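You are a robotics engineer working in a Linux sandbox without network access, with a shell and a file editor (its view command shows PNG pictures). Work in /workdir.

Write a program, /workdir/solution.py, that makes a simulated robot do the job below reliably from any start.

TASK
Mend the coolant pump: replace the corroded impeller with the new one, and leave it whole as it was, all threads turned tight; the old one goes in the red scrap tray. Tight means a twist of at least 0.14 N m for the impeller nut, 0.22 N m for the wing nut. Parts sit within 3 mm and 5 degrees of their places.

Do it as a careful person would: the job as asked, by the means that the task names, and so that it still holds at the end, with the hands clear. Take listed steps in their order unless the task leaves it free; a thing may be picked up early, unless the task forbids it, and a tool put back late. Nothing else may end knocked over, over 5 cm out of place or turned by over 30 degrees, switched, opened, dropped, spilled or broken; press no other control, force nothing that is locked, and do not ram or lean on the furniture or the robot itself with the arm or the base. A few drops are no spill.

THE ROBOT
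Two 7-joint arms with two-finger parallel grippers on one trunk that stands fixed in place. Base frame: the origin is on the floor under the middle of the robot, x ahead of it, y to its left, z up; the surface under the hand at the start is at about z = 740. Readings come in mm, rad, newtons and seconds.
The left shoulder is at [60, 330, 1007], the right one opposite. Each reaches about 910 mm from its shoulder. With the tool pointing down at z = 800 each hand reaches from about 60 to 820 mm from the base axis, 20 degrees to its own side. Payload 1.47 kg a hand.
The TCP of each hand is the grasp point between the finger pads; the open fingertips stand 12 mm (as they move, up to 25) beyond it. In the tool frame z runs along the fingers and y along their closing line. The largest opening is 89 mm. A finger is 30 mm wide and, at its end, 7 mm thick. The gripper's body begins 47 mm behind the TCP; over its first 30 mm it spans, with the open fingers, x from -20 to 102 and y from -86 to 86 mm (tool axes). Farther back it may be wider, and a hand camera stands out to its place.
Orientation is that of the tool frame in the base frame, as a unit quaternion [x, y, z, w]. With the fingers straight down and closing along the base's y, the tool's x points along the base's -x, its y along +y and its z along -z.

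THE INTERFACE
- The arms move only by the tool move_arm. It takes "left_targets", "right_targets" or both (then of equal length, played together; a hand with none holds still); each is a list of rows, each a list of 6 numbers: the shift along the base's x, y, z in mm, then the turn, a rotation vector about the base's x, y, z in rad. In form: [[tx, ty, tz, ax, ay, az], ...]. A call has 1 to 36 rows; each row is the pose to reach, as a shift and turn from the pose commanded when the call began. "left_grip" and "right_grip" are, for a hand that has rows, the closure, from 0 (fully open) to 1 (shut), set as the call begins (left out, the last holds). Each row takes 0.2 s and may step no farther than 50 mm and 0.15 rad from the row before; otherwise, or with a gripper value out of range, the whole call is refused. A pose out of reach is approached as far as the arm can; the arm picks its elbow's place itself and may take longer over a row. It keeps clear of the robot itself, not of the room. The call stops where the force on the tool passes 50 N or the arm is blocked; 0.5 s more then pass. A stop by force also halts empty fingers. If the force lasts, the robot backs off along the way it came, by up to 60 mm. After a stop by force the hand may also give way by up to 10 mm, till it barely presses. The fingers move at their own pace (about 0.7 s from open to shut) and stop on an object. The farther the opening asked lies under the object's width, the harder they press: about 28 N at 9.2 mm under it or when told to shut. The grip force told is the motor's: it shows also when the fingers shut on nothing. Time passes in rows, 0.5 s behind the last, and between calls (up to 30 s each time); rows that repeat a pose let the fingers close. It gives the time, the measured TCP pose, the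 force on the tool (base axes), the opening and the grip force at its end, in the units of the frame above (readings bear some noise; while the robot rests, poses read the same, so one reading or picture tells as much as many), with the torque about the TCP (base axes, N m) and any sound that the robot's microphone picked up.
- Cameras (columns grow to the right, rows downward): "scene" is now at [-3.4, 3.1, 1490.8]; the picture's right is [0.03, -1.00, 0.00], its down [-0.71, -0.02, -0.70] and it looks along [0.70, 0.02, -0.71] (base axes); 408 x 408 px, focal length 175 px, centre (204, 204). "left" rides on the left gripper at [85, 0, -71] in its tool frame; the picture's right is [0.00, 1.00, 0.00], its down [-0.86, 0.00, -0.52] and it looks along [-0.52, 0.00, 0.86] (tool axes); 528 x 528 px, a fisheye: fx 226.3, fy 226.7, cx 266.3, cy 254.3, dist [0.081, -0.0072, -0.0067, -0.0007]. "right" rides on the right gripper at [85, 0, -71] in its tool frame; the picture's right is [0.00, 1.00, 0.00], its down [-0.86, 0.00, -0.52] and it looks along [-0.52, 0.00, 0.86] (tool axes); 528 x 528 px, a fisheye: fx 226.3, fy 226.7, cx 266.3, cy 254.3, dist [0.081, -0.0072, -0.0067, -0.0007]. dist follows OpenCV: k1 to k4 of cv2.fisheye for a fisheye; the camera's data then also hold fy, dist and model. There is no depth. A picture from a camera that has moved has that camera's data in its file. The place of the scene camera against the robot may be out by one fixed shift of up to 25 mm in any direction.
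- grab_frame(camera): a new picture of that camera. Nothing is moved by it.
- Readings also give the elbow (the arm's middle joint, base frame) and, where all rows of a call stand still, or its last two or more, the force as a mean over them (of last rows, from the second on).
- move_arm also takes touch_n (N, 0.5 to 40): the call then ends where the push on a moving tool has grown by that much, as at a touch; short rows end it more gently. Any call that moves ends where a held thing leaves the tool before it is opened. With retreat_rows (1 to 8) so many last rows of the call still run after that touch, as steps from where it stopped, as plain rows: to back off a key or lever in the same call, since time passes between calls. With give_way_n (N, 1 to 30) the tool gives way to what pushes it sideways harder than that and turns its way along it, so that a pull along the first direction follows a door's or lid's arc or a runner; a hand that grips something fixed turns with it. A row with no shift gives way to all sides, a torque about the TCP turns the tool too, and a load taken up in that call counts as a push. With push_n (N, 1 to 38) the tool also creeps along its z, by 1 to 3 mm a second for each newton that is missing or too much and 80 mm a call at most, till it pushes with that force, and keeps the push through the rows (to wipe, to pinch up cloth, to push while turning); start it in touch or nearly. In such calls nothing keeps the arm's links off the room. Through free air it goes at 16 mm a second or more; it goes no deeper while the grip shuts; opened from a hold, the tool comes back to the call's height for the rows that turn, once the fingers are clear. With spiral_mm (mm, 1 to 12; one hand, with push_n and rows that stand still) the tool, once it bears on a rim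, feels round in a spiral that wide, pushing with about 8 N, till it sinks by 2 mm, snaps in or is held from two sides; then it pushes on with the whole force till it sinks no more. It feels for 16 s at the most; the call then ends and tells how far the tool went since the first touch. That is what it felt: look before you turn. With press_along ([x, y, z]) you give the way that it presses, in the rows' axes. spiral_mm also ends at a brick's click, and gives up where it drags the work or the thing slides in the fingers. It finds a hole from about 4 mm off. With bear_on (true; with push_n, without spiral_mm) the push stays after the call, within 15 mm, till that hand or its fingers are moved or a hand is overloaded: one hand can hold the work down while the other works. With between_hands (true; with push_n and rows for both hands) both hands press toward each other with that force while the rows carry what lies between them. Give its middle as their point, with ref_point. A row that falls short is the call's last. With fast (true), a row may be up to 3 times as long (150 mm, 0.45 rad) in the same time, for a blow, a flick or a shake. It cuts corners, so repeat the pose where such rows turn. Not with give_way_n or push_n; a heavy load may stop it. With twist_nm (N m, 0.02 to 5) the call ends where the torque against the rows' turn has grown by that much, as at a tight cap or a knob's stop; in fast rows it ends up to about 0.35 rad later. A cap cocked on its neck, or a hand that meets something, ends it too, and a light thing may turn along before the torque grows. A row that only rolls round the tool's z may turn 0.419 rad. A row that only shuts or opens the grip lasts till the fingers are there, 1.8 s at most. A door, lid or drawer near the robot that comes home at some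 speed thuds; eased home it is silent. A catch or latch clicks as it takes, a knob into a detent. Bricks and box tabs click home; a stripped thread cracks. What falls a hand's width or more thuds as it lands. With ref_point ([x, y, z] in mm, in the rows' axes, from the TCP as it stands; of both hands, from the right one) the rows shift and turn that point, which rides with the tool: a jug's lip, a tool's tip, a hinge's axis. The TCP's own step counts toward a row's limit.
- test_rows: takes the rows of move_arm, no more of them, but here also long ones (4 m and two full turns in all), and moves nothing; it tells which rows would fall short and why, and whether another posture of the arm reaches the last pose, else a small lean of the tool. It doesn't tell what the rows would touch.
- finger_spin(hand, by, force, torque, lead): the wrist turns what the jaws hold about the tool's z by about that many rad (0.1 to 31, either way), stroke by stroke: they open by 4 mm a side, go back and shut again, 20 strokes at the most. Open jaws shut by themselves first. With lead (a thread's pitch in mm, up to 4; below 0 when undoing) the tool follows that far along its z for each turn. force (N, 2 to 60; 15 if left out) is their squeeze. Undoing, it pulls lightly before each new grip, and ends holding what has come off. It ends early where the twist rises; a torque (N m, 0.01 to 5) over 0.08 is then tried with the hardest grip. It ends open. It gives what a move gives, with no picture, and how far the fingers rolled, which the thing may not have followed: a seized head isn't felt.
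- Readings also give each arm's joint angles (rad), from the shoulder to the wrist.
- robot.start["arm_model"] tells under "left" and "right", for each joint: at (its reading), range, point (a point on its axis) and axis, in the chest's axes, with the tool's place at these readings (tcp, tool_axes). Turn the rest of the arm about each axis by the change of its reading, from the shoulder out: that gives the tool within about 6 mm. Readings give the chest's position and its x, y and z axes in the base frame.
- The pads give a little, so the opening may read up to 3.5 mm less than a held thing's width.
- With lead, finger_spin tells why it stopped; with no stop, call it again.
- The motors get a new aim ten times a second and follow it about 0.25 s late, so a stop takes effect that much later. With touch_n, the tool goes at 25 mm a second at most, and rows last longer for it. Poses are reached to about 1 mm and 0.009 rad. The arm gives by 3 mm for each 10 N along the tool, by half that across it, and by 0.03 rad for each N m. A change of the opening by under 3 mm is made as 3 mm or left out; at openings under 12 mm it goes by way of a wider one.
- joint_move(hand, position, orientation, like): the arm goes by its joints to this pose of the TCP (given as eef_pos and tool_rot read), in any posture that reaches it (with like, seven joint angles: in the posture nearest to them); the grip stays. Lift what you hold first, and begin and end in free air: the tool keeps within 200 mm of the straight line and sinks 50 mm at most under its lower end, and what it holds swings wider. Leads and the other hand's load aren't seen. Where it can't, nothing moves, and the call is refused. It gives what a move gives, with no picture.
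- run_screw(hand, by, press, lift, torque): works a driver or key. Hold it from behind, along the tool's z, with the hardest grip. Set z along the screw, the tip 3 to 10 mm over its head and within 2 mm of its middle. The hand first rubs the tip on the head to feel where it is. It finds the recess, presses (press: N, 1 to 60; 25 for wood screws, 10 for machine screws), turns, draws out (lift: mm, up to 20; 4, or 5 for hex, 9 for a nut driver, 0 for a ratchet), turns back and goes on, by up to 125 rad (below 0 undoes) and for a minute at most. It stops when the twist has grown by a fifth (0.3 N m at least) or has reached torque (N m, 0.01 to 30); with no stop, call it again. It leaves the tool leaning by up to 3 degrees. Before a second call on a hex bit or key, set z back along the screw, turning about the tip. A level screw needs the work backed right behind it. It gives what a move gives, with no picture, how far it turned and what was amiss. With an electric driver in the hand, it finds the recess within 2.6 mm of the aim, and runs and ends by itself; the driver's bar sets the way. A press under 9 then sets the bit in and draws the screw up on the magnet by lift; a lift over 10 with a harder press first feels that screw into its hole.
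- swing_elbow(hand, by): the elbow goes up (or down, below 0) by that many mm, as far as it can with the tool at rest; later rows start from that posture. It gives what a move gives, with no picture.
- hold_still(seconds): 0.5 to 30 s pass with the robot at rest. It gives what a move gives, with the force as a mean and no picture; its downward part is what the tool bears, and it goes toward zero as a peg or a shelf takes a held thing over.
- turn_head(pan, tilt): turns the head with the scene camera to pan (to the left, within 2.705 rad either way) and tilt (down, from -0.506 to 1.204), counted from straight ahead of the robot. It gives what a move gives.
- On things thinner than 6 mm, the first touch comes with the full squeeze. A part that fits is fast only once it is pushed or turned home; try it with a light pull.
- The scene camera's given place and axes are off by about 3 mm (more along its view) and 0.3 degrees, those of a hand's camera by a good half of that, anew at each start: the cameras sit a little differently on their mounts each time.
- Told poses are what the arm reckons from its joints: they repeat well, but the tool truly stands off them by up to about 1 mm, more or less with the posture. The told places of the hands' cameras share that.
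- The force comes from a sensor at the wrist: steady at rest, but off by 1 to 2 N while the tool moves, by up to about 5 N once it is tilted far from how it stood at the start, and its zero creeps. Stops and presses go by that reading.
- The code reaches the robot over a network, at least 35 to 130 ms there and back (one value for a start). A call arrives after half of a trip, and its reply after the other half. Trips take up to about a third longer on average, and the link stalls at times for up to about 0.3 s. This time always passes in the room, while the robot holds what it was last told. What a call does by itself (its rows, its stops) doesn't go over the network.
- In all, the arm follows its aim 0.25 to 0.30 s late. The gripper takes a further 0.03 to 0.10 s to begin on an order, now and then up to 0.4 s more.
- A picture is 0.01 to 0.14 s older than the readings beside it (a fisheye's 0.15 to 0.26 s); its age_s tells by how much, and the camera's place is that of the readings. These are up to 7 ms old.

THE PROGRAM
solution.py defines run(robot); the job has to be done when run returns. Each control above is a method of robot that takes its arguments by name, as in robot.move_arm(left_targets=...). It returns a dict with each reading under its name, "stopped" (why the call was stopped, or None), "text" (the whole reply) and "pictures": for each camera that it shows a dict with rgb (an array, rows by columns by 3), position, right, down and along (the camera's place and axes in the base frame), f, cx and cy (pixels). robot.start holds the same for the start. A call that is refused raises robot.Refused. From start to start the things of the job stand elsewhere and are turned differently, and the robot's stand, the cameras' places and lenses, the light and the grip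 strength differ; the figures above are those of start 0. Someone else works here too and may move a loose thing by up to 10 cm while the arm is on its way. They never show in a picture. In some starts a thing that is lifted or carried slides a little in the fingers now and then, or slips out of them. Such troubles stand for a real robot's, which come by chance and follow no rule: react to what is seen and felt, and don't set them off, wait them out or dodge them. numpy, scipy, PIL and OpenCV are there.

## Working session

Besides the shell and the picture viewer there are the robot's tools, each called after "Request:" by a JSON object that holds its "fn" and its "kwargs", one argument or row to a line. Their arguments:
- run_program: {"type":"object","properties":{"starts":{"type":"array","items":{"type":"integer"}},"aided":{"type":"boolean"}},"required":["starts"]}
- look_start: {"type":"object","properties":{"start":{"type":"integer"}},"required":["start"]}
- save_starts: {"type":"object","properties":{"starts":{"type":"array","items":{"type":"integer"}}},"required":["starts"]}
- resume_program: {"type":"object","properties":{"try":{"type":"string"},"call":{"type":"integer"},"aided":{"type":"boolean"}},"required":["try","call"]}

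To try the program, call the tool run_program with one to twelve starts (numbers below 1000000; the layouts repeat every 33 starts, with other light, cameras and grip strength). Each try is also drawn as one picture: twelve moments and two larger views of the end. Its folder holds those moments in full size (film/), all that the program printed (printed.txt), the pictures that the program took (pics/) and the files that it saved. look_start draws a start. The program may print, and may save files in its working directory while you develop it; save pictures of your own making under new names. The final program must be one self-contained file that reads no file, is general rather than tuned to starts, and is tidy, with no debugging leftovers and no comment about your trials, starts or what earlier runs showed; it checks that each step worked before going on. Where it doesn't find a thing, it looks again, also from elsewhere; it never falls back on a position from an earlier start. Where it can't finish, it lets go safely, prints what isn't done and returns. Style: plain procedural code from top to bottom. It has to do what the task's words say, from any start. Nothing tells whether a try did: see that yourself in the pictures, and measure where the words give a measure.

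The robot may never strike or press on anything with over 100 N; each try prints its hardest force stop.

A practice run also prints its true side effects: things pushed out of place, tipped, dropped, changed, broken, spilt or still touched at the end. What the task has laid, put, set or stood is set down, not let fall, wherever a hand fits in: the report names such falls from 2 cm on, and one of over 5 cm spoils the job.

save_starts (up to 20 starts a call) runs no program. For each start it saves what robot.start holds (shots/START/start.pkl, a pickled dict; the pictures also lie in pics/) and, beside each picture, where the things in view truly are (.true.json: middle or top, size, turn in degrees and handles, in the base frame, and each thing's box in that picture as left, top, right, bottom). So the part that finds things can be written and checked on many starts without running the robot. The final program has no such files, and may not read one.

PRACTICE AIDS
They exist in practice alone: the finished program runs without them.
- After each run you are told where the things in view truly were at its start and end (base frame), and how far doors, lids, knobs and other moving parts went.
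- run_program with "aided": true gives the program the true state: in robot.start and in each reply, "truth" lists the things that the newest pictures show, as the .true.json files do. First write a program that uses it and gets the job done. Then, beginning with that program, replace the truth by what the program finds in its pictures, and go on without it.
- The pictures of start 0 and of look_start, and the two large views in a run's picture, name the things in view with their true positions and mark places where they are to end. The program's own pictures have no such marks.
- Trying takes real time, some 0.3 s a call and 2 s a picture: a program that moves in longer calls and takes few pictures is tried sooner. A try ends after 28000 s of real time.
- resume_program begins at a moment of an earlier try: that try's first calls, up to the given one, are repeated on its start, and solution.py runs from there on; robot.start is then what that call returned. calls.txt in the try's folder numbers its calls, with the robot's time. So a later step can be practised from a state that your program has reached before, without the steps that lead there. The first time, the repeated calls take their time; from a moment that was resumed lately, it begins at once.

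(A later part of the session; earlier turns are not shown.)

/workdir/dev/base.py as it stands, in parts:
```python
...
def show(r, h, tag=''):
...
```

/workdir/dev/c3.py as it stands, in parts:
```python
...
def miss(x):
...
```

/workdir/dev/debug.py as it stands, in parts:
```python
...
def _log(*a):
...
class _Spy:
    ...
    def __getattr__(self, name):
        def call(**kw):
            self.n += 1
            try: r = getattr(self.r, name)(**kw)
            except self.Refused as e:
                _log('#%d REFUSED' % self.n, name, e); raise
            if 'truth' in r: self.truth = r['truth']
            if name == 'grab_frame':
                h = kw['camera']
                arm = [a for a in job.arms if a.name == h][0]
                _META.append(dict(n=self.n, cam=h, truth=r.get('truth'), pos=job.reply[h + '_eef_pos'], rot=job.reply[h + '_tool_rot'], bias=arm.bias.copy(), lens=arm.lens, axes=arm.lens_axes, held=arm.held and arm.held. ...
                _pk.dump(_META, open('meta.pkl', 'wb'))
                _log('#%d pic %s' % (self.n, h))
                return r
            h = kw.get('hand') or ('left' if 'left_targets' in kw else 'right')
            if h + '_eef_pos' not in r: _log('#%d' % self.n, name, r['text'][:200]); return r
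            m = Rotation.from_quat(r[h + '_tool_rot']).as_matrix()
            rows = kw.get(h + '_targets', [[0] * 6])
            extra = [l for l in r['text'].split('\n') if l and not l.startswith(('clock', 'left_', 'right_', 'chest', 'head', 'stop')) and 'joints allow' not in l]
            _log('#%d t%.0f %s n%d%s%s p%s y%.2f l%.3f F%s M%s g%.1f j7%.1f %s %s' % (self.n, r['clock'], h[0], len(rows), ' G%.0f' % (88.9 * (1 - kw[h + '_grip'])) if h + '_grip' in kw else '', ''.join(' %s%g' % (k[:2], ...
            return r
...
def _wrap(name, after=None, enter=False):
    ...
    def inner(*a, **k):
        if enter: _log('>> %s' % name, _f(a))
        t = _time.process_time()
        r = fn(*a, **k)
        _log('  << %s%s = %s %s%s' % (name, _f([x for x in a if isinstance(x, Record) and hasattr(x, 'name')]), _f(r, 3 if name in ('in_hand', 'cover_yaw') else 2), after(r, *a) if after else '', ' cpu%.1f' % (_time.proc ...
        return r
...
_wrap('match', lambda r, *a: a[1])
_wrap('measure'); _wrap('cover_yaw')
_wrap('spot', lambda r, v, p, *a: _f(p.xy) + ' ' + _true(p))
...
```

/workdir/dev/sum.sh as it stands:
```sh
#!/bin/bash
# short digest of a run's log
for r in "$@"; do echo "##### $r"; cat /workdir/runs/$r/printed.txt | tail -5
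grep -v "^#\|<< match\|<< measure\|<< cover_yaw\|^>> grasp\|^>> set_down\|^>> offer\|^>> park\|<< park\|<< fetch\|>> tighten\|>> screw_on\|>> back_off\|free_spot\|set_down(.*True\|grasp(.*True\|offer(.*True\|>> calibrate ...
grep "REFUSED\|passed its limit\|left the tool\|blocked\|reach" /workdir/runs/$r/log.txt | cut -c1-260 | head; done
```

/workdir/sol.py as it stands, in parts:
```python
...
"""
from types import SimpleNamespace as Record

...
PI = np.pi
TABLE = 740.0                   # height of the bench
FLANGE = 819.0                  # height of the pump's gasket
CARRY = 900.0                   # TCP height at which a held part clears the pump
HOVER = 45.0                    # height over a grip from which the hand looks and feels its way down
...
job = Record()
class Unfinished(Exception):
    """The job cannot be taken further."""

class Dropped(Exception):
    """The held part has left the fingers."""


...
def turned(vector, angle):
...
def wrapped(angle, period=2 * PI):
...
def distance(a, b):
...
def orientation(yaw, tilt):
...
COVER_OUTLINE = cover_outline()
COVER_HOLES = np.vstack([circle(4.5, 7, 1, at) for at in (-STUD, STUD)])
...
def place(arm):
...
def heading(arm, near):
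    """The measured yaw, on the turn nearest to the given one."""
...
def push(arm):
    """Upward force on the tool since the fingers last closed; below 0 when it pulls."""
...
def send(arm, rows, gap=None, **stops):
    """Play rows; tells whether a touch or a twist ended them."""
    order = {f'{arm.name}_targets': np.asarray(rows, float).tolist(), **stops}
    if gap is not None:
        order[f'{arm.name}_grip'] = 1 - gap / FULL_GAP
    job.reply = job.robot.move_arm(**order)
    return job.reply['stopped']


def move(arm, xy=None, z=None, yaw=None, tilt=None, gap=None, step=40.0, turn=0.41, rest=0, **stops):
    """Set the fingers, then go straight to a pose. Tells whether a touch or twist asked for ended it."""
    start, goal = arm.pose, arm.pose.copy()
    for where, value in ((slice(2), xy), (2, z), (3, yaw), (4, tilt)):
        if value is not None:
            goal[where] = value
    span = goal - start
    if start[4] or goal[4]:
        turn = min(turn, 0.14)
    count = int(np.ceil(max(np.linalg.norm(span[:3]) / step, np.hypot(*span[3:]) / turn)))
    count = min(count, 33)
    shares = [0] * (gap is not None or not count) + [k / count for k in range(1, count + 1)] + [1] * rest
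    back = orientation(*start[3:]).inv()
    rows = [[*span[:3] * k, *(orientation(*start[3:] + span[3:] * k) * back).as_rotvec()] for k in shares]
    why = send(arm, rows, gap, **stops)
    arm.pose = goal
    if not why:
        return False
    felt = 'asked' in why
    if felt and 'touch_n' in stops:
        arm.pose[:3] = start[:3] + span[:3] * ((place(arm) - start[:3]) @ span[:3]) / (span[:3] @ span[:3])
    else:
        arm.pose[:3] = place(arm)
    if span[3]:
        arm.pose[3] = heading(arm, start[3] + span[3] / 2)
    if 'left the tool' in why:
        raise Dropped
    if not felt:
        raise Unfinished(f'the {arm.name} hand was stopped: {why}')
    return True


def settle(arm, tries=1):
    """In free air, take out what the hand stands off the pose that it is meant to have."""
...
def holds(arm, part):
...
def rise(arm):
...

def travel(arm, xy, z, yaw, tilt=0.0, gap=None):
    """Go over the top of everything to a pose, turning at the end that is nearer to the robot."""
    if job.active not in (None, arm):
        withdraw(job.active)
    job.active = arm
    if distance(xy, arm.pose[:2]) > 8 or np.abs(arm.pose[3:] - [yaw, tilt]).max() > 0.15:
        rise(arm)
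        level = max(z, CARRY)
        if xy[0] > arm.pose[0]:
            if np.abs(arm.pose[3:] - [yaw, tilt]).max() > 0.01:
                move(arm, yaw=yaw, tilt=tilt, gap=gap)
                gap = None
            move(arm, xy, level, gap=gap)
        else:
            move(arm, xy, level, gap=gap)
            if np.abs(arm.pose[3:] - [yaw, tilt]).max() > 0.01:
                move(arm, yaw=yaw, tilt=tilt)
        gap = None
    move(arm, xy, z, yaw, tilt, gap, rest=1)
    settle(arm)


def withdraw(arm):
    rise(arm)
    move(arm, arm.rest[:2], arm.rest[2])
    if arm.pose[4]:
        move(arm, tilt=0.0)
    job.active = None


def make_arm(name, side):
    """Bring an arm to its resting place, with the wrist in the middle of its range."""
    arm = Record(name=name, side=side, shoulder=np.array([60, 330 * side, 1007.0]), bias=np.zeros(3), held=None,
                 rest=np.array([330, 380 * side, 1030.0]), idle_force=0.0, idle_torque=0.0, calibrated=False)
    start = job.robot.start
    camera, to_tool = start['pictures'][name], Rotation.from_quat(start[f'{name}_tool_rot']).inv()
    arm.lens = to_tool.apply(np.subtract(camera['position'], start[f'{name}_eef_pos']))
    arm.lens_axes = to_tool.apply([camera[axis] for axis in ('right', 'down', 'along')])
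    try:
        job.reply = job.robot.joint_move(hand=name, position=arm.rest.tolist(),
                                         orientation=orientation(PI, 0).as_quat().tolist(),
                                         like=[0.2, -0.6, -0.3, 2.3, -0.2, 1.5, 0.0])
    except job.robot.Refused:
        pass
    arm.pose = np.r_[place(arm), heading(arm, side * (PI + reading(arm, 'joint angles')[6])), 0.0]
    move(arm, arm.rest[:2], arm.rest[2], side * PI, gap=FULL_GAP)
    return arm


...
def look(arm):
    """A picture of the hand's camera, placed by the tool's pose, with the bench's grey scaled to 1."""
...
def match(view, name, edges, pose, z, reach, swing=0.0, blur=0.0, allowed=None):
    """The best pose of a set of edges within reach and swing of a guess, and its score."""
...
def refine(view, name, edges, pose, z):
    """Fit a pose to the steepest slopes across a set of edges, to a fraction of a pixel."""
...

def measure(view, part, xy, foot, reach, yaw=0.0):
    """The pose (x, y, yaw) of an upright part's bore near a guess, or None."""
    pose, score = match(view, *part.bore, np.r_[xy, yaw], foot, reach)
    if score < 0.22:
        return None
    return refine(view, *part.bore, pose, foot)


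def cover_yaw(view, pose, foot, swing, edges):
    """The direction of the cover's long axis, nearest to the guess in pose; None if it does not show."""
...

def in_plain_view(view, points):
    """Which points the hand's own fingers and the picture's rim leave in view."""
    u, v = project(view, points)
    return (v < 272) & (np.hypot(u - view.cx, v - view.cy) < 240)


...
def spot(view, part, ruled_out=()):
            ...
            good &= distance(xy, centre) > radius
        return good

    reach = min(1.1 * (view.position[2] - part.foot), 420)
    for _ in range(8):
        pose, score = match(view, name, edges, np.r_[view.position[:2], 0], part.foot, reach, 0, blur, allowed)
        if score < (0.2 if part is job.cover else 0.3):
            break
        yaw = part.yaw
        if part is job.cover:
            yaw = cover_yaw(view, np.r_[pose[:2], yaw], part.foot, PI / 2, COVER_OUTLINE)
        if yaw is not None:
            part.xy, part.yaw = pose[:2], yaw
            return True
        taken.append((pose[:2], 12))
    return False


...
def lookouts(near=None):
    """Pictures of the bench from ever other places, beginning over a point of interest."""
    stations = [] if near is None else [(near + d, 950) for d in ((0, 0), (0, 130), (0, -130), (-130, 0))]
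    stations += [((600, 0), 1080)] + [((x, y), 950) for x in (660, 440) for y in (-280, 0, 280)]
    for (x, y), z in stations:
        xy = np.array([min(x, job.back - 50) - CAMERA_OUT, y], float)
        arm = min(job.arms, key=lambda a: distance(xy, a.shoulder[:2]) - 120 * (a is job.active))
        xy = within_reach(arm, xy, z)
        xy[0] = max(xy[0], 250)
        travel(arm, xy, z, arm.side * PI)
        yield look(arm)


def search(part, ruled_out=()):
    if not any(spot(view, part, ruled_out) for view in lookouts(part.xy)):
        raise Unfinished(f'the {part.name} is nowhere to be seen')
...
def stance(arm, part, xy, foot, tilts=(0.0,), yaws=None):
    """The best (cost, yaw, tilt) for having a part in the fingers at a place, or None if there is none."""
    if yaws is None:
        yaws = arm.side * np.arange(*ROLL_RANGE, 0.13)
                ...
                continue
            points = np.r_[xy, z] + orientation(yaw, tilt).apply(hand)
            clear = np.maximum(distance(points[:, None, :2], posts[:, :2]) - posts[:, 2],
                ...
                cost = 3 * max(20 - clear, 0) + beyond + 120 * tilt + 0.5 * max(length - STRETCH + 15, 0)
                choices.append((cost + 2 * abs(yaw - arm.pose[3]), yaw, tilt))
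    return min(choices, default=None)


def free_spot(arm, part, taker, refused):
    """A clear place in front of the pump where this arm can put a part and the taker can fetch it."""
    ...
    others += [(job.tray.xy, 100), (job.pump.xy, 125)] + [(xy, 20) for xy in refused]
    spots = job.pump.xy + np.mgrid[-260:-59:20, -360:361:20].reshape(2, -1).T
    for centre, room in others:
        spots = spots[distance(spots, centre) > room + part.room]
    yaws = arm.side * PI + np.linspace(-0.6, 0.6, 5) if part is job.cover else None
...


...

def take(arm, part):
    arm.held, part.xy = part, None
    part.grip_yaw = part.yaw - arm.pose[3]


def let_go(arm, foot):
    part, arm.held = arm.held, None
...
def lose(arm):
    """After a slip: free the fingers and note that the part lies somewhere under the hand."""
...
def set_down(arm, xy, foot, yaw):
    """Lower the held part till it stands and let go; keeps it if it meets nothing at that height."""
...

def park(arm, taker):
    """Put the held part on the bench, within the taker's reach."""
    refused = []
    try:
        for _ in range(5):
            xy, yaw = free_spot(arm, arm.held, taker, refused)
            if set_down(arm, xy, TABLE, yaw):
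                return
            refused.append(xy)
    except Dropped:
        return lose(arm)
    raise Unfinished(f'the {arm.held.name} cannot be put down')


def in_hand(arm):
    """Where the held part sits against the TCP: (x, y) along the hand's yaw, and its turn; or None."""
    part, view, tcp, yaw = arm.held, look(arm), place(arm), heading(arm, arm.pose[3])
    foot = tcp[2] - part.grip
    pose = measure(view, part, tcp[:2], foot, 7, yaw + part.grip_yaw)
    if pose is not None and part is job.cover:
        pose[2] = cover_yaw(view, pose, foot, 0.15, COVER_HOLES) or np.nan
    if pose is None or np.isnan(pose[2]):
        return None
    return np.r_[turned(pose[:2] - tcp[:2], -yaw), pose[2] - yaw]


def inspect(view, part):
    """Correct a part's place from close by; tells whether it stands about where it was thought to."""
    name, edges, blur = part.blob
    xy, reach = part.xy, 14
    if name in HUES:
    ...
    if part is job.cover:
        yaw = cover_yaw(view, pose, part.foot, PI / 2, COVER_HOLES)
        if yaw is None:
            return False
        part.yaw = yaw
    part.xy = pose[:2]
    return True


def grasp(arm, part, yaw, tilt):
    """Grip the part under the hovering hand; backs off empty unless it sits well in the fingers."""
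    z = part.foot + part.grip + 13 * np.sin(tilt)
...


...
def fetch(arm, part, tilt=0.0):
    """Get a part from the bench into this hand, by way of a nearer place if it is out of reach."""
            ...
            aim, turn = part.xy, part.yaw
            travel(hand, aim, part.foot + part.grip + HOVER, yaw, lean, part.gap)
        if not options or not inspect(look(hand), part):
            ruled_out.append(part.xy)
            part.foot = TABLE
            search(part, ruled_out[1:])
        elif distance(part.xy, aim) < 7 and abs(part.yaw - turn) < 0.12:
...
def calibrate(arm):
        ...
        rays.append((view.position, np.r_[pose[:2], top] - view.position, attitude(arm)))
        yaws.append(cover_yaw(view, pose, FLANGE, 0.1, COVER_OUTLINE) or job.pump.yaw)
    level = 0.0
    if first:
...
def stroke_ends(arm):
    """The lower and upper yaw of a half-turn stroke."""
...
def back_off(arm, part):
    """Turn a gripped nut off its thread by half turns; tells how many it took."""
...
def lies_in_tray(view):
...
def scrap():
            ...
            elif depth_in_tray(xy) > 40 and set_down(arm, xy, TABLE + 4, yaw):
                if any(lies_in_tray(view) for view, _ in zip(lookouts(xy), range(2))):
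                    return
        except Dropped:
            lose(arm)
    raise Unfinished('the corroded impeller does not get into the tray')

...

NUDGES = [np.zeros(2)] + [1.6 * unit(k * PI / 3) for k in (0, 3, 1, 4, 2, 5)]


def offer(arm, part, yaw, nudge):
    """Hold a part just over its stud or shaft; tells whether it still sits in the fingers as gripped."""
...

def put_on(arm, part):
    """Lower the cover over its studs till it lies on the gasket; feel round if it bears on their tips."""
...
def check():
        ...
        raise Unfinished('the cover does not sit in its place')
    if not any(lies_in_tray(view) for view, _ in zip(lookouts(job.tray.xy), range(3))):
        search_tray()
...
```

```bash
cd /workdir && python3 - <<'E'
s = open('sol.py').read()
def rep(a, b, n=1):
    global s
    assert s.count(a) == n, (a, s.count(a))
    s = s.replace(a, b)
def between(a, b, new):
    global s
    i = s.index(a); j = s.index(b, i)
    s = s[:i] + new + s[j:]
rep('from types import', 'import re\nfrom types import')
rep('''class Dropped(Exception):''', '''class OutOfReach(Unfinished):
    """An arm cannot get to a pose."""


class Dropped(Exception):''')
rep('''    return job.reply['stopped']


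def move(''', '''    return job.reply['stopped']


def falls_short(reply):
    shortfall = re.search(r'short by ([\\d.]+) mm and ([\\d.]+) rad', reply['text'])
    return shortfall is not None and (float(shortfall[1]) > 2 or float(shortfall[2]) > 0.03)


def rows_to(arm, poses):
    back = orientation(*arm.pose[3:]).inv()
    return [[*pose[:3] - arm.pose[:3], *(orientation(*pose[3:]) * back).as_rotvec()] for pose in poses]


def move(''')
rep('''    back = orientation(*start[3:]).inv()
    rows = [[*span[:3] * k, *(orientation(*start[3:] + span[3:] * k) * back).as_rotvec()] for k in shares]
    why = send(arm, rows, gap, **stops)
    arm.pose = goal
    if not why:
        return False
    felt = 'asked' in why
''', '''    why = send(arm, rows_to(arm, [start + span * k for k in shares]), gap, **stops) or ''
    arm.pose, felt = goal, 'asked' in why
    if not why and not falls_short(job.reply):
        return False
''')
rep('''    if not felt:
        raise Unfinished(f'the {arm.name} hand was stopped: {why}')
''', '''    if not why:
        raise OutOfReach(f'the {arm.name} arm falls short')
    if not felt:
        raise Unfinished(f'the {arm.name} hand was stopped: {why}')
''')
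between('def travel(', 'def withdraw(', '''def route(arm, goal):
    """The corners of a way over the top of everything, turning at the end that is nearer to the robot."""
    start = np.r_[arm.pose[:2], max(arm.pose[2], CARRY), arm.pose[3:]]
    end = np.r_[goal[:2], max(goal[2], CARRY), goal[3:]]
    corner = np.r_[start[:3], end[3:]] if end[0] > start[0] else np.r_[end[:3], start[3:]]
    return [start, corner, end]


def in_reach(arm, poses):
    """Whether the arm can go through these poses, without moving it."""
    way = [arm.pose]
    for pose in poses:
        way += [*np.linspace(way[-1], pose, int(abs(pose[3] - way[-1][3]) / 1.5) + 2)[1:]]
    return not falls_short(job.robot.test_rows(**{f'{arm.name}_targets': np.array(rows_to(arm, way)).tolist()}))


def travel(arm, xy, z, yaw, tilt=0.0, gap=None):
    """Go to a pose by way of the carrying height, if the arm can get there, sink from there and rise again."""
    if job.active not in (None, arm):
        withdraw(job.active)
    job.active, goal = arm, np.r_[xy, z, yaw, tilt]
    if distance(xy, arm.pose[:2]) > 8 or np.abs(arm.pose[3:] - goal[3:]).max() > 0.15:
        corners = route(arm, goal)
        if not in_reach(arm, [*corners, goal - [0, 0, HOVER, 0, 0], corners[-1]]):
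            arm.no_go.append(goal)
            raise OutOfReach(f'the {arm.name} arm does not reach far enough')
        for corner in corners:
            if distance(corner[:3], arm.pose[:3]) > 1 or np.abs(corner[3:] - arm.pose[3:]).max() > 0.01:
                move(arm, corner[:2], *corner[2:], gap=None if corner is corners[0] else gap)
                gap = gap if corner is corners[0] else None
        if distance(place(arm), arm.pose[:3]) > 4:
            settle(arm, 2)
    move(arm, xy, z, yaw, tilt, gap, rest=1)
    settle(arm)


''')
rep('''    move(arm, arm.rest[:2], arm.rest[2])
    if arm.pose[4]:''', '''    move(arm, arm.rest[:2], arm.rest[2])
    if arm.pose[4]:''')
rep("idle_torque=0.0, calibrated=False)", "idle_torque=0.0, calibrated=False,\n                 no_go=[])")
# pictures
between('def measure(', 'def in_plain_view(', '''def far_side(view, edges, pose):
    """Those edges of a hole that do not face the camera: seen aslant, the near ones are hidden or faint."""
    towards = turned(view.position[:2] - pose[:2], -pose[2])
    return edges[edges[:, 3:] @ towards < 0.4 * max(np.linalg.norm(towards), 60)]


def measure(view, part, xy, foot, reach, yaw=0.0):
    """The pose (x, y, yaw) of an upright part's bore near a guess, or None."""
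    (name, edges), pose = part.bore, np.r_[xy, yaw]
    if part in job.wings:
        edges = far_side(view, edges, pose)
    pose, score = match(view, name, edges, pose, foot, reach)
    if score < 0.22:
        return None
    return refine(view, name, edges, pose, foot)


def cover_plate(view, pose, foot, swing, edges):
    """The pose of the cover's plate by its holes or its outline, nearest to a guess; None if it does not show."""
    found, _ = match(view, 'pale', edges, pose, foot, 0, swing)
    if edges is COVER_HOLES:
        edges = far_side(view, edges, found)
    found, score = match(view, 'pale', edges, found, foot, 2, 0.03)
    if score < 0.1:
        return None
    found = refine(view, 'pale', edges, found, foot)
    return np.r_[found[:2], pose[2] + wrapped(found[2] - pose[2], PI)]


''')
rep('''        yaw = part.yaw
        if part is job.cover:
            yaw = cover_yaw(view, np.r_[pose[:2], yaw], part.foot, PI / 2, COVER_OUTLINE)
        if yaw is not None:
            part.xy, part.yaw = pose[:2], yaw
            return True
''', '''        found = np.r_[pose[:2], part.yaw]
        if part is job.cover:
            found = cover_plate(view, found, part.foot, PI / 2, COVER_OUTLINE)
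        if found is not None:
            part.xy, part.yaw = pose[:2], found[2]
            return True
''')
rep('''        travel(arm, xy, z, arm.side * PI)
        yield look(arm)
''', '''        try:
            travel(arm, xy, z, arm.side * PI)
        except OutOfReach:
            continue
        yield look(arm)
''')
rep('''            points = np.r_[xy, z] + orientation''', '''            if any(distance(xy, pose[:2]) < 50 and abs(yaw - pose[3]) < 1 and tilt == pose[4] for pose in arm.no_go):
                continue
            points = np.r_[xy, z] + orientation''')
rep('''                choices.append((cost + 2 * abs(yaw - arm.pose[3]), yaw, tilt))
''', '''                if part in job.wings and part.xy is not None:
                    cost += 40 * abs(wrapped(yaw - part.yaw, PI))
                choices.append((cost + 2 * abs(yaw - arm.pose[3]), yaw, tilt))
''')
rep('''    spots = job.pump.xy + np.mgrid[-260:-59:20, -360:361:20].reshape(2, -1).T
''', '''    spots = job.pump.xy + np.mgrid[-260:-59:20, -360:361:20].reshape(2, -1).T
    spots = spots[(spots[:, 1] * arm.side > -170) & (spots[:, 1] * taker.side > -170)]
''')
between('def park(', 'def inspect(', '''def park(arm, taker):
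    """Put the held part on the bench, within the taker's reach."""
    refused = []
    for _ in range(8):
        xy, yaw = free_spot(arm, arm.held, taker, refused)
        try:
            if set_down(arm, xy, TABLE, yaw):
                return
        except Dropped:
            return lose(arm)
        except OutOfReach:
            if arm.held is None:
                return
        refused.append(xy)
    raise Unfinished(f'the {arm.held.name} cannot be put down')


def in_hand(arm):
    """Where the held part sits against the TCP: (x, y) along the hand's yaw, and its turn; None if it is askew."""
    part, view, tcp, yaw = arm.held, look(arm), place(arm), heading(arm, arm.pose[3])
    foot = tcp[2] - part.grip
    bore = pose = measure(view, part, tcp[:2], foot, 7, yaw + part.grip_yaw)
    if bore is not None and part is job.cover:
        pose = cover_plate(view, bore, foot, 0.15, COVER_HOLES)
    if pose is None or max(distance(pose[:2], tcp[:2]), distance(pose[:2], bore[:2])) > 2.6:
        return None
    return np.r_[turned(pose[:2] - tcp[:2], -yaw), pose[2] - yaw]


''')
rep('''        yaw = cover_yaw(view, pose, part.foot, PI / 2, COVER_HOLES)
        if yaw is None:
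            return False
        part.yaw = yaw
    part.xy = pose[:2]
''', '''        plate = cover_plate(view, pose, part.foot, PI / 2, COVER_HOLES)
        if plate is None:
            return False
        part.yaw = plate[2]
    part.xy = pose[:2]
''')
rep('''backs off empty unless it sits well in the fingers."""''', '''backs off empty unless the fingers close to its width."""''')
rep('''            take(arm, part)
            part.offset = np.zeros(3) if tilt or part is job.old else in_hand(arm)
            if part.offset is not None and np.hypot(*part.offset[:2]) < 2.5:
                return True
            let_go(arm, part.foot)
        elif part in job.wings and width > part.width:''', '''            take(arm, part)
            return True
        if part in job.wings and width > part.width:''')
rep('''            travel(hand, aim, part.foot + part.grip + HOVER, yaw, lean, part.gap)
''', '''            try:
                travel(hand, aim, part.foot + part.grip + HOVER, yaw, lean, part.gap)
            except OutOfReach:
                continue
''')
rep('''        yaws.append(cover_yaw(view, pose, FLANGE, 0.1, COVER_OUTLINE) or job.pump.yaw)
''', '''        plate = cover_plate(view, pose, FLANGE, 0.1, COVER_OUTLINE)
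        yaws.append(job.pump.yaw if plate is None else plate[2])
''')
rep('''                if any(lies_in_tray(view) for view, _ in zip(lookouts(xy), range(2))):
                    return
        except Dropped:
            lose(arm)
''', '''                if any(lies_in_tray(view) for view in islice(lookouts(xy), 2)):
                    return
        except Dropped:
            lose(arm)
        except OutOfReach:
            pass
''')
rep("for view, _ in zip(lookouts(job.tray.xy), range(3))):", "for view in islice(lookouts(job.tray.xy), 3)):")
rep('import re\n', 'import re\nfrom itertools import islice\n')
between('def offer(', 'def put_on(', '''def offer(arm, part, yaw, nudge, trusting):
    """Hold a part just over its stud or shaft; gives up if it is not seen to sit well in the fingers."""
    travel(arm, part.home, CARRY, yaw)
    if not holds(arm, part):
        raise Dropped
    offset = in_hand(arm)
    if offset is None:
        if not trusting:
            return False
        offset = np.r_[0, 0, part.grip_yaw]
    if part is job.cover:
        yaw += wrapped(job.pump.yaw - yaw - offset[2], PI)
    move(arm, part.home + nudge - turned(offset, yaw), yaw=yaw)
    if move(arm, z=part.entry + 6, step=5, touch_n=4):
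        return False
    settle(arm, 3)
    return True


def fit(part, yaw, seat):
    """Fetch a part and offer it to the pump till seat(arm, part) succeeds, gripping it anew after each miss."""
    arm, misses, doubts = part.arm, 0, 0
    for _ in range(16):
        try:
            fetch(arm, part)
            if not offer(arm, part, yaw, NUDGES[misses % len(NUDGES)], doubts > 2):
                doubts += 1
            elif seat(arm, part):
                part.xy, part.foot = part.home, part.seat
                return rise(arm)
            else:
                misses += 1
                move(arm, z=part.entry + 8, step=3, touch_n=12)
            park(arm, arm)
        except Dropped:
            lose(arm)
    raise Unfinished(f'the {part.name} does not go on')


def press_on(arm, part):
    """Wring the new impeller down its shaft till it bears on the shoulder, then press it home."""
    ends, seated = stroke_ends(arm), part.seat + part.grip - 1.5
    move(arm, z=part.entry - 4, step=1.5, touch_n=4)
    for stroke in range(20):
        left, started = place(arm)[2] - seated, place(arm)[2] < part.entry - 5
        if stroke > 3 and not started:
            return False
        if left < 0.7 or left < 2 and push(arm) > 5:
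            move(arm, z=seated - 10, step=1, touch_n=max(16 - push(arm), 4))
            move(arm, z=place(arm)[2] + 1)
            let_go(arm, part.seat)
            return True
        sink = min(5, left + 0.5) if push(arm) < (18 if started else 9) else 0
        move(arm, part.home if started else None, arm.pose[2] - sink, ends[stroke % 2])
    raise Unfinished('the new impeller sticks on its shaft')


''')
rep("NUDGES = [np.zeros(2)] +", "NUDGES = [np.zeros(2)] * 2 +")
open('sol.py', 'w').write(s)
d = open('dev/debug.py').read()
d = d.replace("_wrap('cover_yaw')", "_wrap('cover_plate')").replace("'cover_yaw')", "'cover_plate')")
d = d.replace("if h + '_eef_pos' not in r: _log('#%d' % self.n, name, r['text'][:200]); return r", "if h + '_eef_pos' not in r: _log('#%d' % self.n, name, r['text'][:250].replace('every row is in reach', 'ok')); return r")
open('dev/debug.py', 'w').write(d)
E
sed -i 's/<< cover_yaw/<< cover_plate/' dev/sum.sh
cat > dev/brief.sh <<'E'
#!/bin/bash
# only the unusual lines of a run's log
for r in "$@"; do r=$(basename $r); echo "##### $r: $(tr '\n' ' ' < /workdir/runs/$r/printed.txt | cut -c1-260)"
grep "= False\|in_hand.*= None\|>> lose\|>> search\|REFUSED\|passed its limit\|left the tool\|blocked\|short by\|heard\|sp4\|back_off" /workdir/runs/$r/log.txt | grep -v ">> back_off\|back_off.*= 12.00" | sed 's/ F(.*j7[-0-9.]*//' | cut -c1-210 | head -${N:-14}; done
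E
chmod +x dev/brief.sh; cat sol.py dev/debug.py > solution.py; python3 -c "import solution" ; rm -f log.txt; python3 -m pyflakes sol.py 2>&1 | head
```

```text
python3.13: No module named pyflakes
```

Request:
{"fn": "run_program", "kwargs": {
  "starts": [223,213,225,226,228,212,198,218,221,229,199,201],
  "aided": true
}}

```text
start 223: the program ran to its end; ended at 144 s after 82 calls; force stops 0; side effects: none; picture: runs/026_start223/film.png
truly, at the start (base frame, mm): new impeller middle [610.0, 201.0, 753.0], turned -157.0 degrees; pump cover middle [635.0, 100.0, 837.0], turned -90.0 degrees; wing nut middle [635.0, 160.0, 836.0], turned -90.0 degrees; wing nut middle [635.0, 40.0, 836.0], turned -90.0 degrees; red scrap tray top [720.0, 330.0, 744.0], turned -90.0 degrees
truly, at the end (base frame, mm): new impeller middle [610.0, 201.0, 753.0], turned -157.0 degrees; pump cover middle [635.0, 100.0, 837.0], turned -90.0 degrees; impeller nut middle [635.0, 100.0, 837.0], turned -90.0 degrees; wing nut middle [476.0, 159.0, 750.0], turned -95.0 degrees; wing nut middle [635.0, 40.0, 836.0], turned -90.0 degrees; red scrap tray top [720.0, 330.0, 744.0], turned -90.0 degrees
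Stopped: the left arm does not reach far enough.
Not done: take off the second wing nut; take off the cover; take off the impeller nut; pull the corroded impeller; put it in the scrap tray; fit the new impeller; tighten the impeller nut; fit the cover; tighten one wing nut; tighten the other wing nut; check the work.

start 213: the program ran to its end; ended at 140 s after 80 calls; force stops 0; side effects: none; picture: runs/026_start213/film.png
truly, at the start (base frame, mm): new impeller middle [770.0, -76.0, 753.0], turned -56.0 degrees; pump cover middle [635.0, 0.0, 837.0], turned -90.0 degrees; wing nut middle [635.0, 60.0, 836.0], turned -90.0 degrees; wing nut middle [635.0, -60.0, 836.0], turned -90.0 degrees; red scrap tray top [720.0, 230.0, 744.0], turned -90.0 degrees
truly, at the end (base frame, mm): new impeller middle [770.0, -76.0, 753.0], turned -56.0 degrees; pump cover middle [635.0, 0.0, 837.0], turned -90.0 degrees; impeller nut middle [635.0, 0.0, 837.0], turned -90.0 degrees; wing nut middle [475.0, 59.0, 750.0], turned -95.0 degrees; wing nut middle [635.0, -60.0, 836.0], turned -90.0 degrees; red scrap tray top [720.0, 230.0, 744.0], turned -90.0 degrees
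Stopped: the left arm does not reach far enough.
Not done: take off the second wing nut; take off the cover; take off the impeller nut; pull the corroded impeller; put it in the scrap tray; fit the new impeller; tighten the impeller nut; fit the cover; tighten one wing nut; tighten the other wing nut; check the work.

start 225: the program ran to its end; ended at 142 s after 80 calls; force stops 0; side effects: none; picture: runs/026_start225/film.png
truly, at the start (base frame, mm): new impeller middle [625.0, -176.0, 753.0], turned -65.0 degrees; pump cover middle [635.0, 100.0, 837.0], turned -90.0 degrees; wing nut middle [635.0, 160.0, 836.0], turned -90.0 degrees; wing nut middle [635.0, 40.0, 836.0], turned -90.0 degrees; red scrap tray top [625.0, 250.0, 744.0], turned -4.0 degrees; scrap tray middle [625.0, 250.0, 752.0], turned -4.0 degrees
truly, at the end (base frame, mm): new impeller middle [625.0, -176.0, 753.0], turned -65.0 degrees; pump cover middle [635.0, 100.0, 837.0], turned -90.0 degrees; impeller nut middle [635.0, 100.0, 837.0], turned -90.0 degrees; wing nut middle [476.0, 160.0, 750.0], turned -96.0 degrees; wing nut middle [635.0, 40.0, 836.0], turned -90.0 degrees; red scrap tray top [625.0, 250.0, 744.0], turned -4.0 degrees; scrap tray middle [625.0, 250.0, 752.0], turned -4.0 degrees
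Stopped: the left arm does not reach far enough.
Not done: take off the second wing nut; take off the cover; take off the impeller nut; pull the corroded impeller; put it in the scrap tray; fit the new impeller; tighten the impeller nut; fit the cover; tighten one wing nut; tighten the other wing nut; check the work.

start 226: the program ran to its end; ended at 31 s after 20 calls; force stops 0; side effects: none; picture: runs/026_start226/film.png
truly, at the start (base frame, mm): new impeller middle [674.0, 0.0, 753.0], turned 177.0 degrees; pump cover middle [585.0, -50.0, 837.0], turned -90.0 degrees; wing nut middle [585.0, 10.0, 836.0], turned -90.0 degrees; wing nut middle [585.0, -110.0, 836.0], turned -90.0 degrees; red scrap tray top [670.0, 180.0, 744.0], turned -90.0 degrees; scrap tray middle [670.0, 180.0, 752.0], turned -90.0 degrees
truly, at the end (base frame, mm): new impeller middle [674.0, 0.0, 753.0], turned 177.0 degrees; pump cover middle [585.0, -50.0, 837.0], turned -90.0 degrees; impeller nut middle [585.0, -50.0, 837.0], turned -90.0 degrees; wing nut middle [585.0, 10.0, 836.0], turned -90.0 degrees; wing nut middle [585.0, -110.0, 836.0], turned -90.0 degrees; red scrap tray top [670.0, 180.0, 744.0], turned -90.0 degrees
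Stopped: the right arm does not reach far enough.
Not done: find the pump, the new impeller and the tray; take off the first wing nut; take off the second wing nut; take off the cover; take off the impeller nut; pull the corroded impeller; put it in the scrap tray; fit the new impeller; tighten the impeller nut; fit the cover; tighten one wing nut; tighten the other wing nut; check the work.

start 228: the program ran to its end; ended at 143 s after 82 calls; force stops 0; side effects: none; picture: runs/026_start228/film.png
truly, at the start (base frame, mm): new impeller middle [677.0, 103.0, 753.0], turned -166.0 degrees; pump cover middle [585.0, 50.0, 837.0], turned -90.0 degrees; wing nut middle [585.0, 110.0, 836.0], turned -90.0 degrees; wing nut middle [585.0, -10.0, 836.0], turned -90.0 degrees; red scrap tray top [670.0, 280.0, 744.0], turned -90.0 degrees; scrap tray middle [670.0, 280.0, 752.0], turned -90.0 degrees
truly, at the end (base frame, mm): new impeller middle [677.0, 103.0, 753.0], turned -166.0 degrees; pump cover middle [585.0, 50.0, 837.0], turned -90.0 degrees; impeller nut middle [585.0, 50.0, 837.0], turned -90.0 degrees; wing nut middle [425.0, 110.0, 750.0], turned -93.0 degrees; wing nut middle [585.0, -10.0, 836.0], turned -90.0 degrees; red scrap tray top [670.0, 280.0, 744.0], turned -90.0 degrees
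Stopped: the left arm does not reach far enough.
Not done: take off the second wing nut; take off the cover; take off the impeller nut; pull the corroded impeller; put it in the scrap tray; fit the new impeller; tighten the impeller nut; fit the cover; tighten one wing nut; tighten the other wing nut; check the work.

start 212: the program ran to its end; ended at 135 s after 81 calls; force stops 0; side effects: none; picture: runs/026_start212/film.png
truly, at the start (base frame, mm): new impeller middle [498.0, 170.0, 753.0], turned 148.0 degrees; pump cover middle [585.0, 100.0, 837.0], turned -90.0 degrees; impeller nut middle [585.0, 100.0, 837.0], turned -90.0 degrees; wing nut middle [585.0, 160.0, 836.0], turned -90.0 degrees; wing nut middle [585.0, 40.0, 836.0], turned -90.0 degrees; red scrap tray top [670.0, 330.0, 744.0], turned -90.0 degrees
truly, at the end (base frame, mm): new impeller middle [498.0, 170.0, 753.0], turned 148.0 degrees; pump cover middle [585.0, 100.0, 837.0], turned -90.0 degrees; impeller nut middle [585.0, 100.0, 837.0], turned -90.0 degrees; wing nut middle [405.0, 139.0, 750.0], turned -93.0 degrees; wing nut middle [585.0, 40.0, 836.0], turned -90.0 degrees; red scrap tray top [670.0, 330.0, 744.0], turned -90.0 degrees; scrap tray middle [670.0, 330.0, 752.0], turned -90.0 degrees
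Stopped: the left arm does not reach far enough.
Not done: take off the second wing nut; take off the cover; take off the impeller nut; pull the corroded impeller; put it in the scrap tray; fit the new impeller; tighten the impeller nut; fit the cover; tighten one wing nut; tighten the other wing nut; check the work.

start 198: the program ran to its end; ended at 29 s after 20 calls; force stops 0; side effects: none; picture: runs/026_start198/film.png
truly, at the start (base frame, mm): new impeller middle [598.0, -156.0, 753.0], turned -14.0 degrees; pump cover middle [685.0, -100.0, 837.0], turned -90.0 degrees; wing nut middle [685.0, -40.0, 836.0], turned -90.0 degrees; wing nut middle [685.0, -160.0, 836.0], turned -90.0 degrees; red scrap tray top [676.0, 54.0, 744.0], turned -49.0 degrees; scrap tray middle [676.0, 54.0, 752.0], turned -49.0 degrees
truly, at the end (base frame, mm): new impeller middle [598.0, -156.0, 753.0], turned -14.0 degrees; pump cover middle [685.0, -100.0, 837.0], turned -90.0 degrees; impeller nut middle [685.0, -100.0, 837.0], turned -90.0 degrees; wing nut middle [685.0, -40.0, 836.0], turned -90.0 degrees; wing nut middle [685.0, -160.0, 836.0], turned -90.0 degrees; red scrap tray top [676.0, 54.0, 744.0], turned -49.0 degrees
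Stopped: the right arm does not reach far enough.
Not done: find the pump, the new impeller and the tray; take off the first wing nut; take off the second wing nut; take off the cover; take off the impeller nut; pull the corroded impeller; put it in the scrap tray; fit the new impeller; tighten the impeller nut; fit the cover; tighten one wing nut; tighten the other wing nut; check the work.

start 218: the program ran to its end; ended at 135 s after 80 calls; force stops 0; side effects: none; picture: runs/026_start218/film.png
truly, at the start (base frame, mm): new impeller middle [468.0, 1.0, 753.0], turned -94.0 degrees; pump cover middle [585.0, 100.0, 837.0], turned -90.0 degrees; wing nut middle [585.0, 160.0, 836.0], turned -90.0 degrees; wing nut middle [585.0, 40.0, 836.0], turned -90.0 degrees; red scrap tray top [670.0, 330.0, 744.0], turned -90.0 degrees
truly, at the end (base frame, mm): new impeller middle [468.0, 1.0, 753.0], turned -94.0 degrees; pump cover middle [585.0, 100.0, 837.0], turned -90.0 degrees; impeller nut middle [585.0, 100.0, 837.0], turned -90.0 degrees; wing nut middle [425.0, 159.0, 750.0], turned -95.0 degrees; wing nut middle [585.0, 40.0, 836.0], turned -90.0 degrees; red scrap tray top [670.0, 330.0, 744.0], turned -90.0 degrees; scrap tray middle [670.0, 330.0, 752.0], turned -90.0 degrees
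Stopped: the left arm does not reach far enough.
Not done: take off the second wing nut; take off the cover; take off the impeller nut; pull the corroded impeller; put it in the scrap tray; fit the new impeller; tighten the impeller nut; fit the cover; tighten one wing nut; tighten the other wing nut; check the work.

start 221: the program ran to its end; ended at 31 s after 20 calls; force stops 0; side effects: none; picture: runs/026_start221/film.png
truly, at the start (base frame, mm): new impeller middle [448.0, -63.0, 753.0], turned -163.0 degrees; pump cover middle [585.0, -50.0, 837.0], turned -90.0 degrees; wing nut middle [585.0, 10.0, 836.0], turned -90.0 degrees; wing nut middle [585.0, -110.0, 836.0], turned -90.0 degrees; red scrap tray top [616.0, 94.0, 744.0], turned -178.0 degrees
truly, at the end (base frame, mm): new impeller middle [448.0, -63.0, 753.0], turned -163.0 degrees; pump cover middle [585.0, -50.0, 837.0], turned -90.0 degrees; impeller nut middle [585.0, -50.0, 837.0], turned -90.0 degrees; wing nut middle [585.0, 10.0, 836.0], turned -90.0 degrees; wing nut middle [585.0, -110.0, 836.0], turned -90.0 degrees; corroded impeller middle [585.0, -50.0, 817.0], turned -90.0 degrees; red scrap tray top [616.0, 94.0, 744.0], turned -178.0 degrees
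Stopped: the right arm does not reach far enough.
Not done: find the pump, the new impeller and the tray; take off the first wing nut; take off the second wing nut; take off the cover; take off the impeller nut; pull the corroded impeller; put it in the scrap tray; fit the new impeller; tighten the impeller nut; fit the cover; tighten one wing nut; tighten the other wing nut; check the work.

start 229: the program ran to its end; ended at 138 s after 83 calls; force stops 0; side effects: none; picture: runs/026_start229/film.png
truly, at the start (base frame, mm): new impeller middle [745.0, -231.0, 753.0], turned -11.0 degrees; pump cover middle [635.0, 50.0, 837.0], turned -90.0 degrees; wing nut middle [635.0, 110.0, 836.0], turned -90.0 degrees; wing nut middle [635.0, -10.0, 836.0], turned -90.0 degrees; red scrap tray top [720.0, 280.0, 744.0], turned -90.0 degrees
truly, at the end (base frame, mm): new impeller middle [745.0, -231.0, 753.0], turned -11.0 degrees; pump cover middle [635.0, 50.0, 837.0], turned -90.0 degrees; impeller nut middle [635.0, 50.0, 837.0], turned -90.0 degrees; wing nut middle [475.0, 109.0, 750.0], turned -94.0 degrees; wing nut middle [635.0, -10.0, 836.0], turned -90.0 degrees; red scrap tray top [720.0, 280.0, 744.0], turned -90.0 degrees
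Stopped: the left arm does not reach far enough.
Not done: take off the second wing nut; take off the cover; take off the impeller nut; pull the corroded impeller; put it in the scrap tray; fit the new impeller; tighten the impeller nut; fit the cover; tighten one wing nut; tighten the other wing nut; check the work.

start 199: the program ran to its end; ended at 141 s after 80 calls; force stops 0; side effects: none; picture: runs/026_start199/film.png
truly, at the start (base frame, mm): new impeller middle [680.0, -155.0, 753.0], turned -177.0 degrees; pump cover middle [585.0, 50.0, 837.0], turned -90.0 degrees; wing nut middle [585.0, 110.0, 836.0], turned -90.0 degrees; wing nut middle [585.0, -10.0, 836.0], turned -90.0 degrees; red scrap tray top [583.0, 196.0, 744.0], turned 159.0 degrees; scrap tray middle [583.0, 196.0, 752.0], turned 159.0 degrees
truly, at the end (base frame, mm): new impeller middle [680.0, -155.0, 753.0], turned -177.0 degrees; pump cover middle [585.0, 50.0, 837.0], turned -90.0 degrees; impeller nut middle [585.0, 50.0, 837.0], turned -90.0 degrees; wing nut middle [425.0, 109.0, 750.0], turned -96.0 degrees; wing nut middle [585.0, -10.0, 836.0], turned -90.0 degrees; red scrap tray top [583.0, 196.0, 744.0], turned 159.0 degrees; scrap tray middle [583.0, 196.0, 752.0], turned 159.0 degrees
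Stopped: the left arm does not reach far enough.
Not done: take off the second wing nut; take off the cover; take off the impeller nut; pull the corroded impeller; put it in the scrap tray; fit the new impeller; tighten the impeller nut; fit the cover; tighten one wing nut; tighten the other wing nut; check the work.

start 201: the program ran to its end; ended at 144 s after 91 calls; force stops 0; side effects: none; picture: runs/026_start201/film.png
truly, at the start (base frame, mm): new impeller middle [652.0, -196.0, 753.0], turned -87.0 degrees; pump cover middle [635.0, 0.0, 837.0], turned -90.0 degrees; wing nut middle [635.0, 60.0, 836.0], turned -90.0 degrees; wing nut middle [635.0, -60.0, 836.0], turned -90.0 degrees; red scrap tray top [603.0, 155.0, 744.0], turned 70.0 degrees; scrap tray middle [603.0, 155.0, 752.0], turned 70.0 degrees
truly, at the end (base frame, mm): new impeller middle [652.0, -196.0, 753.0], turned -87.0 degrees; pump cover middle [635.0, 0.0, 837.0], turned -90.0 degrees; impeller nut middle [635.0, 0.0, 837.0], turned -90.0 degrees; wing nut middle [475.0, 58.0, 750.0], turned -94.0 degrees; wing nut middle [635.0, -60.0, 836.0], turned -90.0 degrees; red scrap tray top [603.0, 155.0, 744.0], turned 70.0 degrees
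Stopped: the left arm does not reach far enough.
Not done: take off the second wing nut; take off the cover; take off the impeller nut; pull the corroded impeller; put it in the scrap tray; fit the new impeller; tighten the impeller nut; fit the cover; tighten one wing nut; tighten the other wing nut; check the work.
```

```bash
cd /workdir && wc -l sol.py dev/debug.py && grep test_rows runs/026_start226/log.txt | cut -c1-600 | tail -5; ls runs | tail -20
```

```text
 1161 sol.py
   86 dev/debug.py
 1247 total
#5 test_rows ok
#10 test_rows ok
#14 test_rows ok
#19 test_rows right hand would fall short: row 6, 7, 8 (row 6: joint 7 at its end (1 is at the shoulder); short by 0.0 mm and 0.506 rad; another posture of the arm reaches the last pose)
024_start209
024_start211
024_start213
024_start217
024_start223
024_start224
024_start225
025_start213
026_start198
026_start199
026_start201
026_start212
026_start213
026_start218
026_start221
026_start223
026_start225
026_start226
026_start228
026_start229
```

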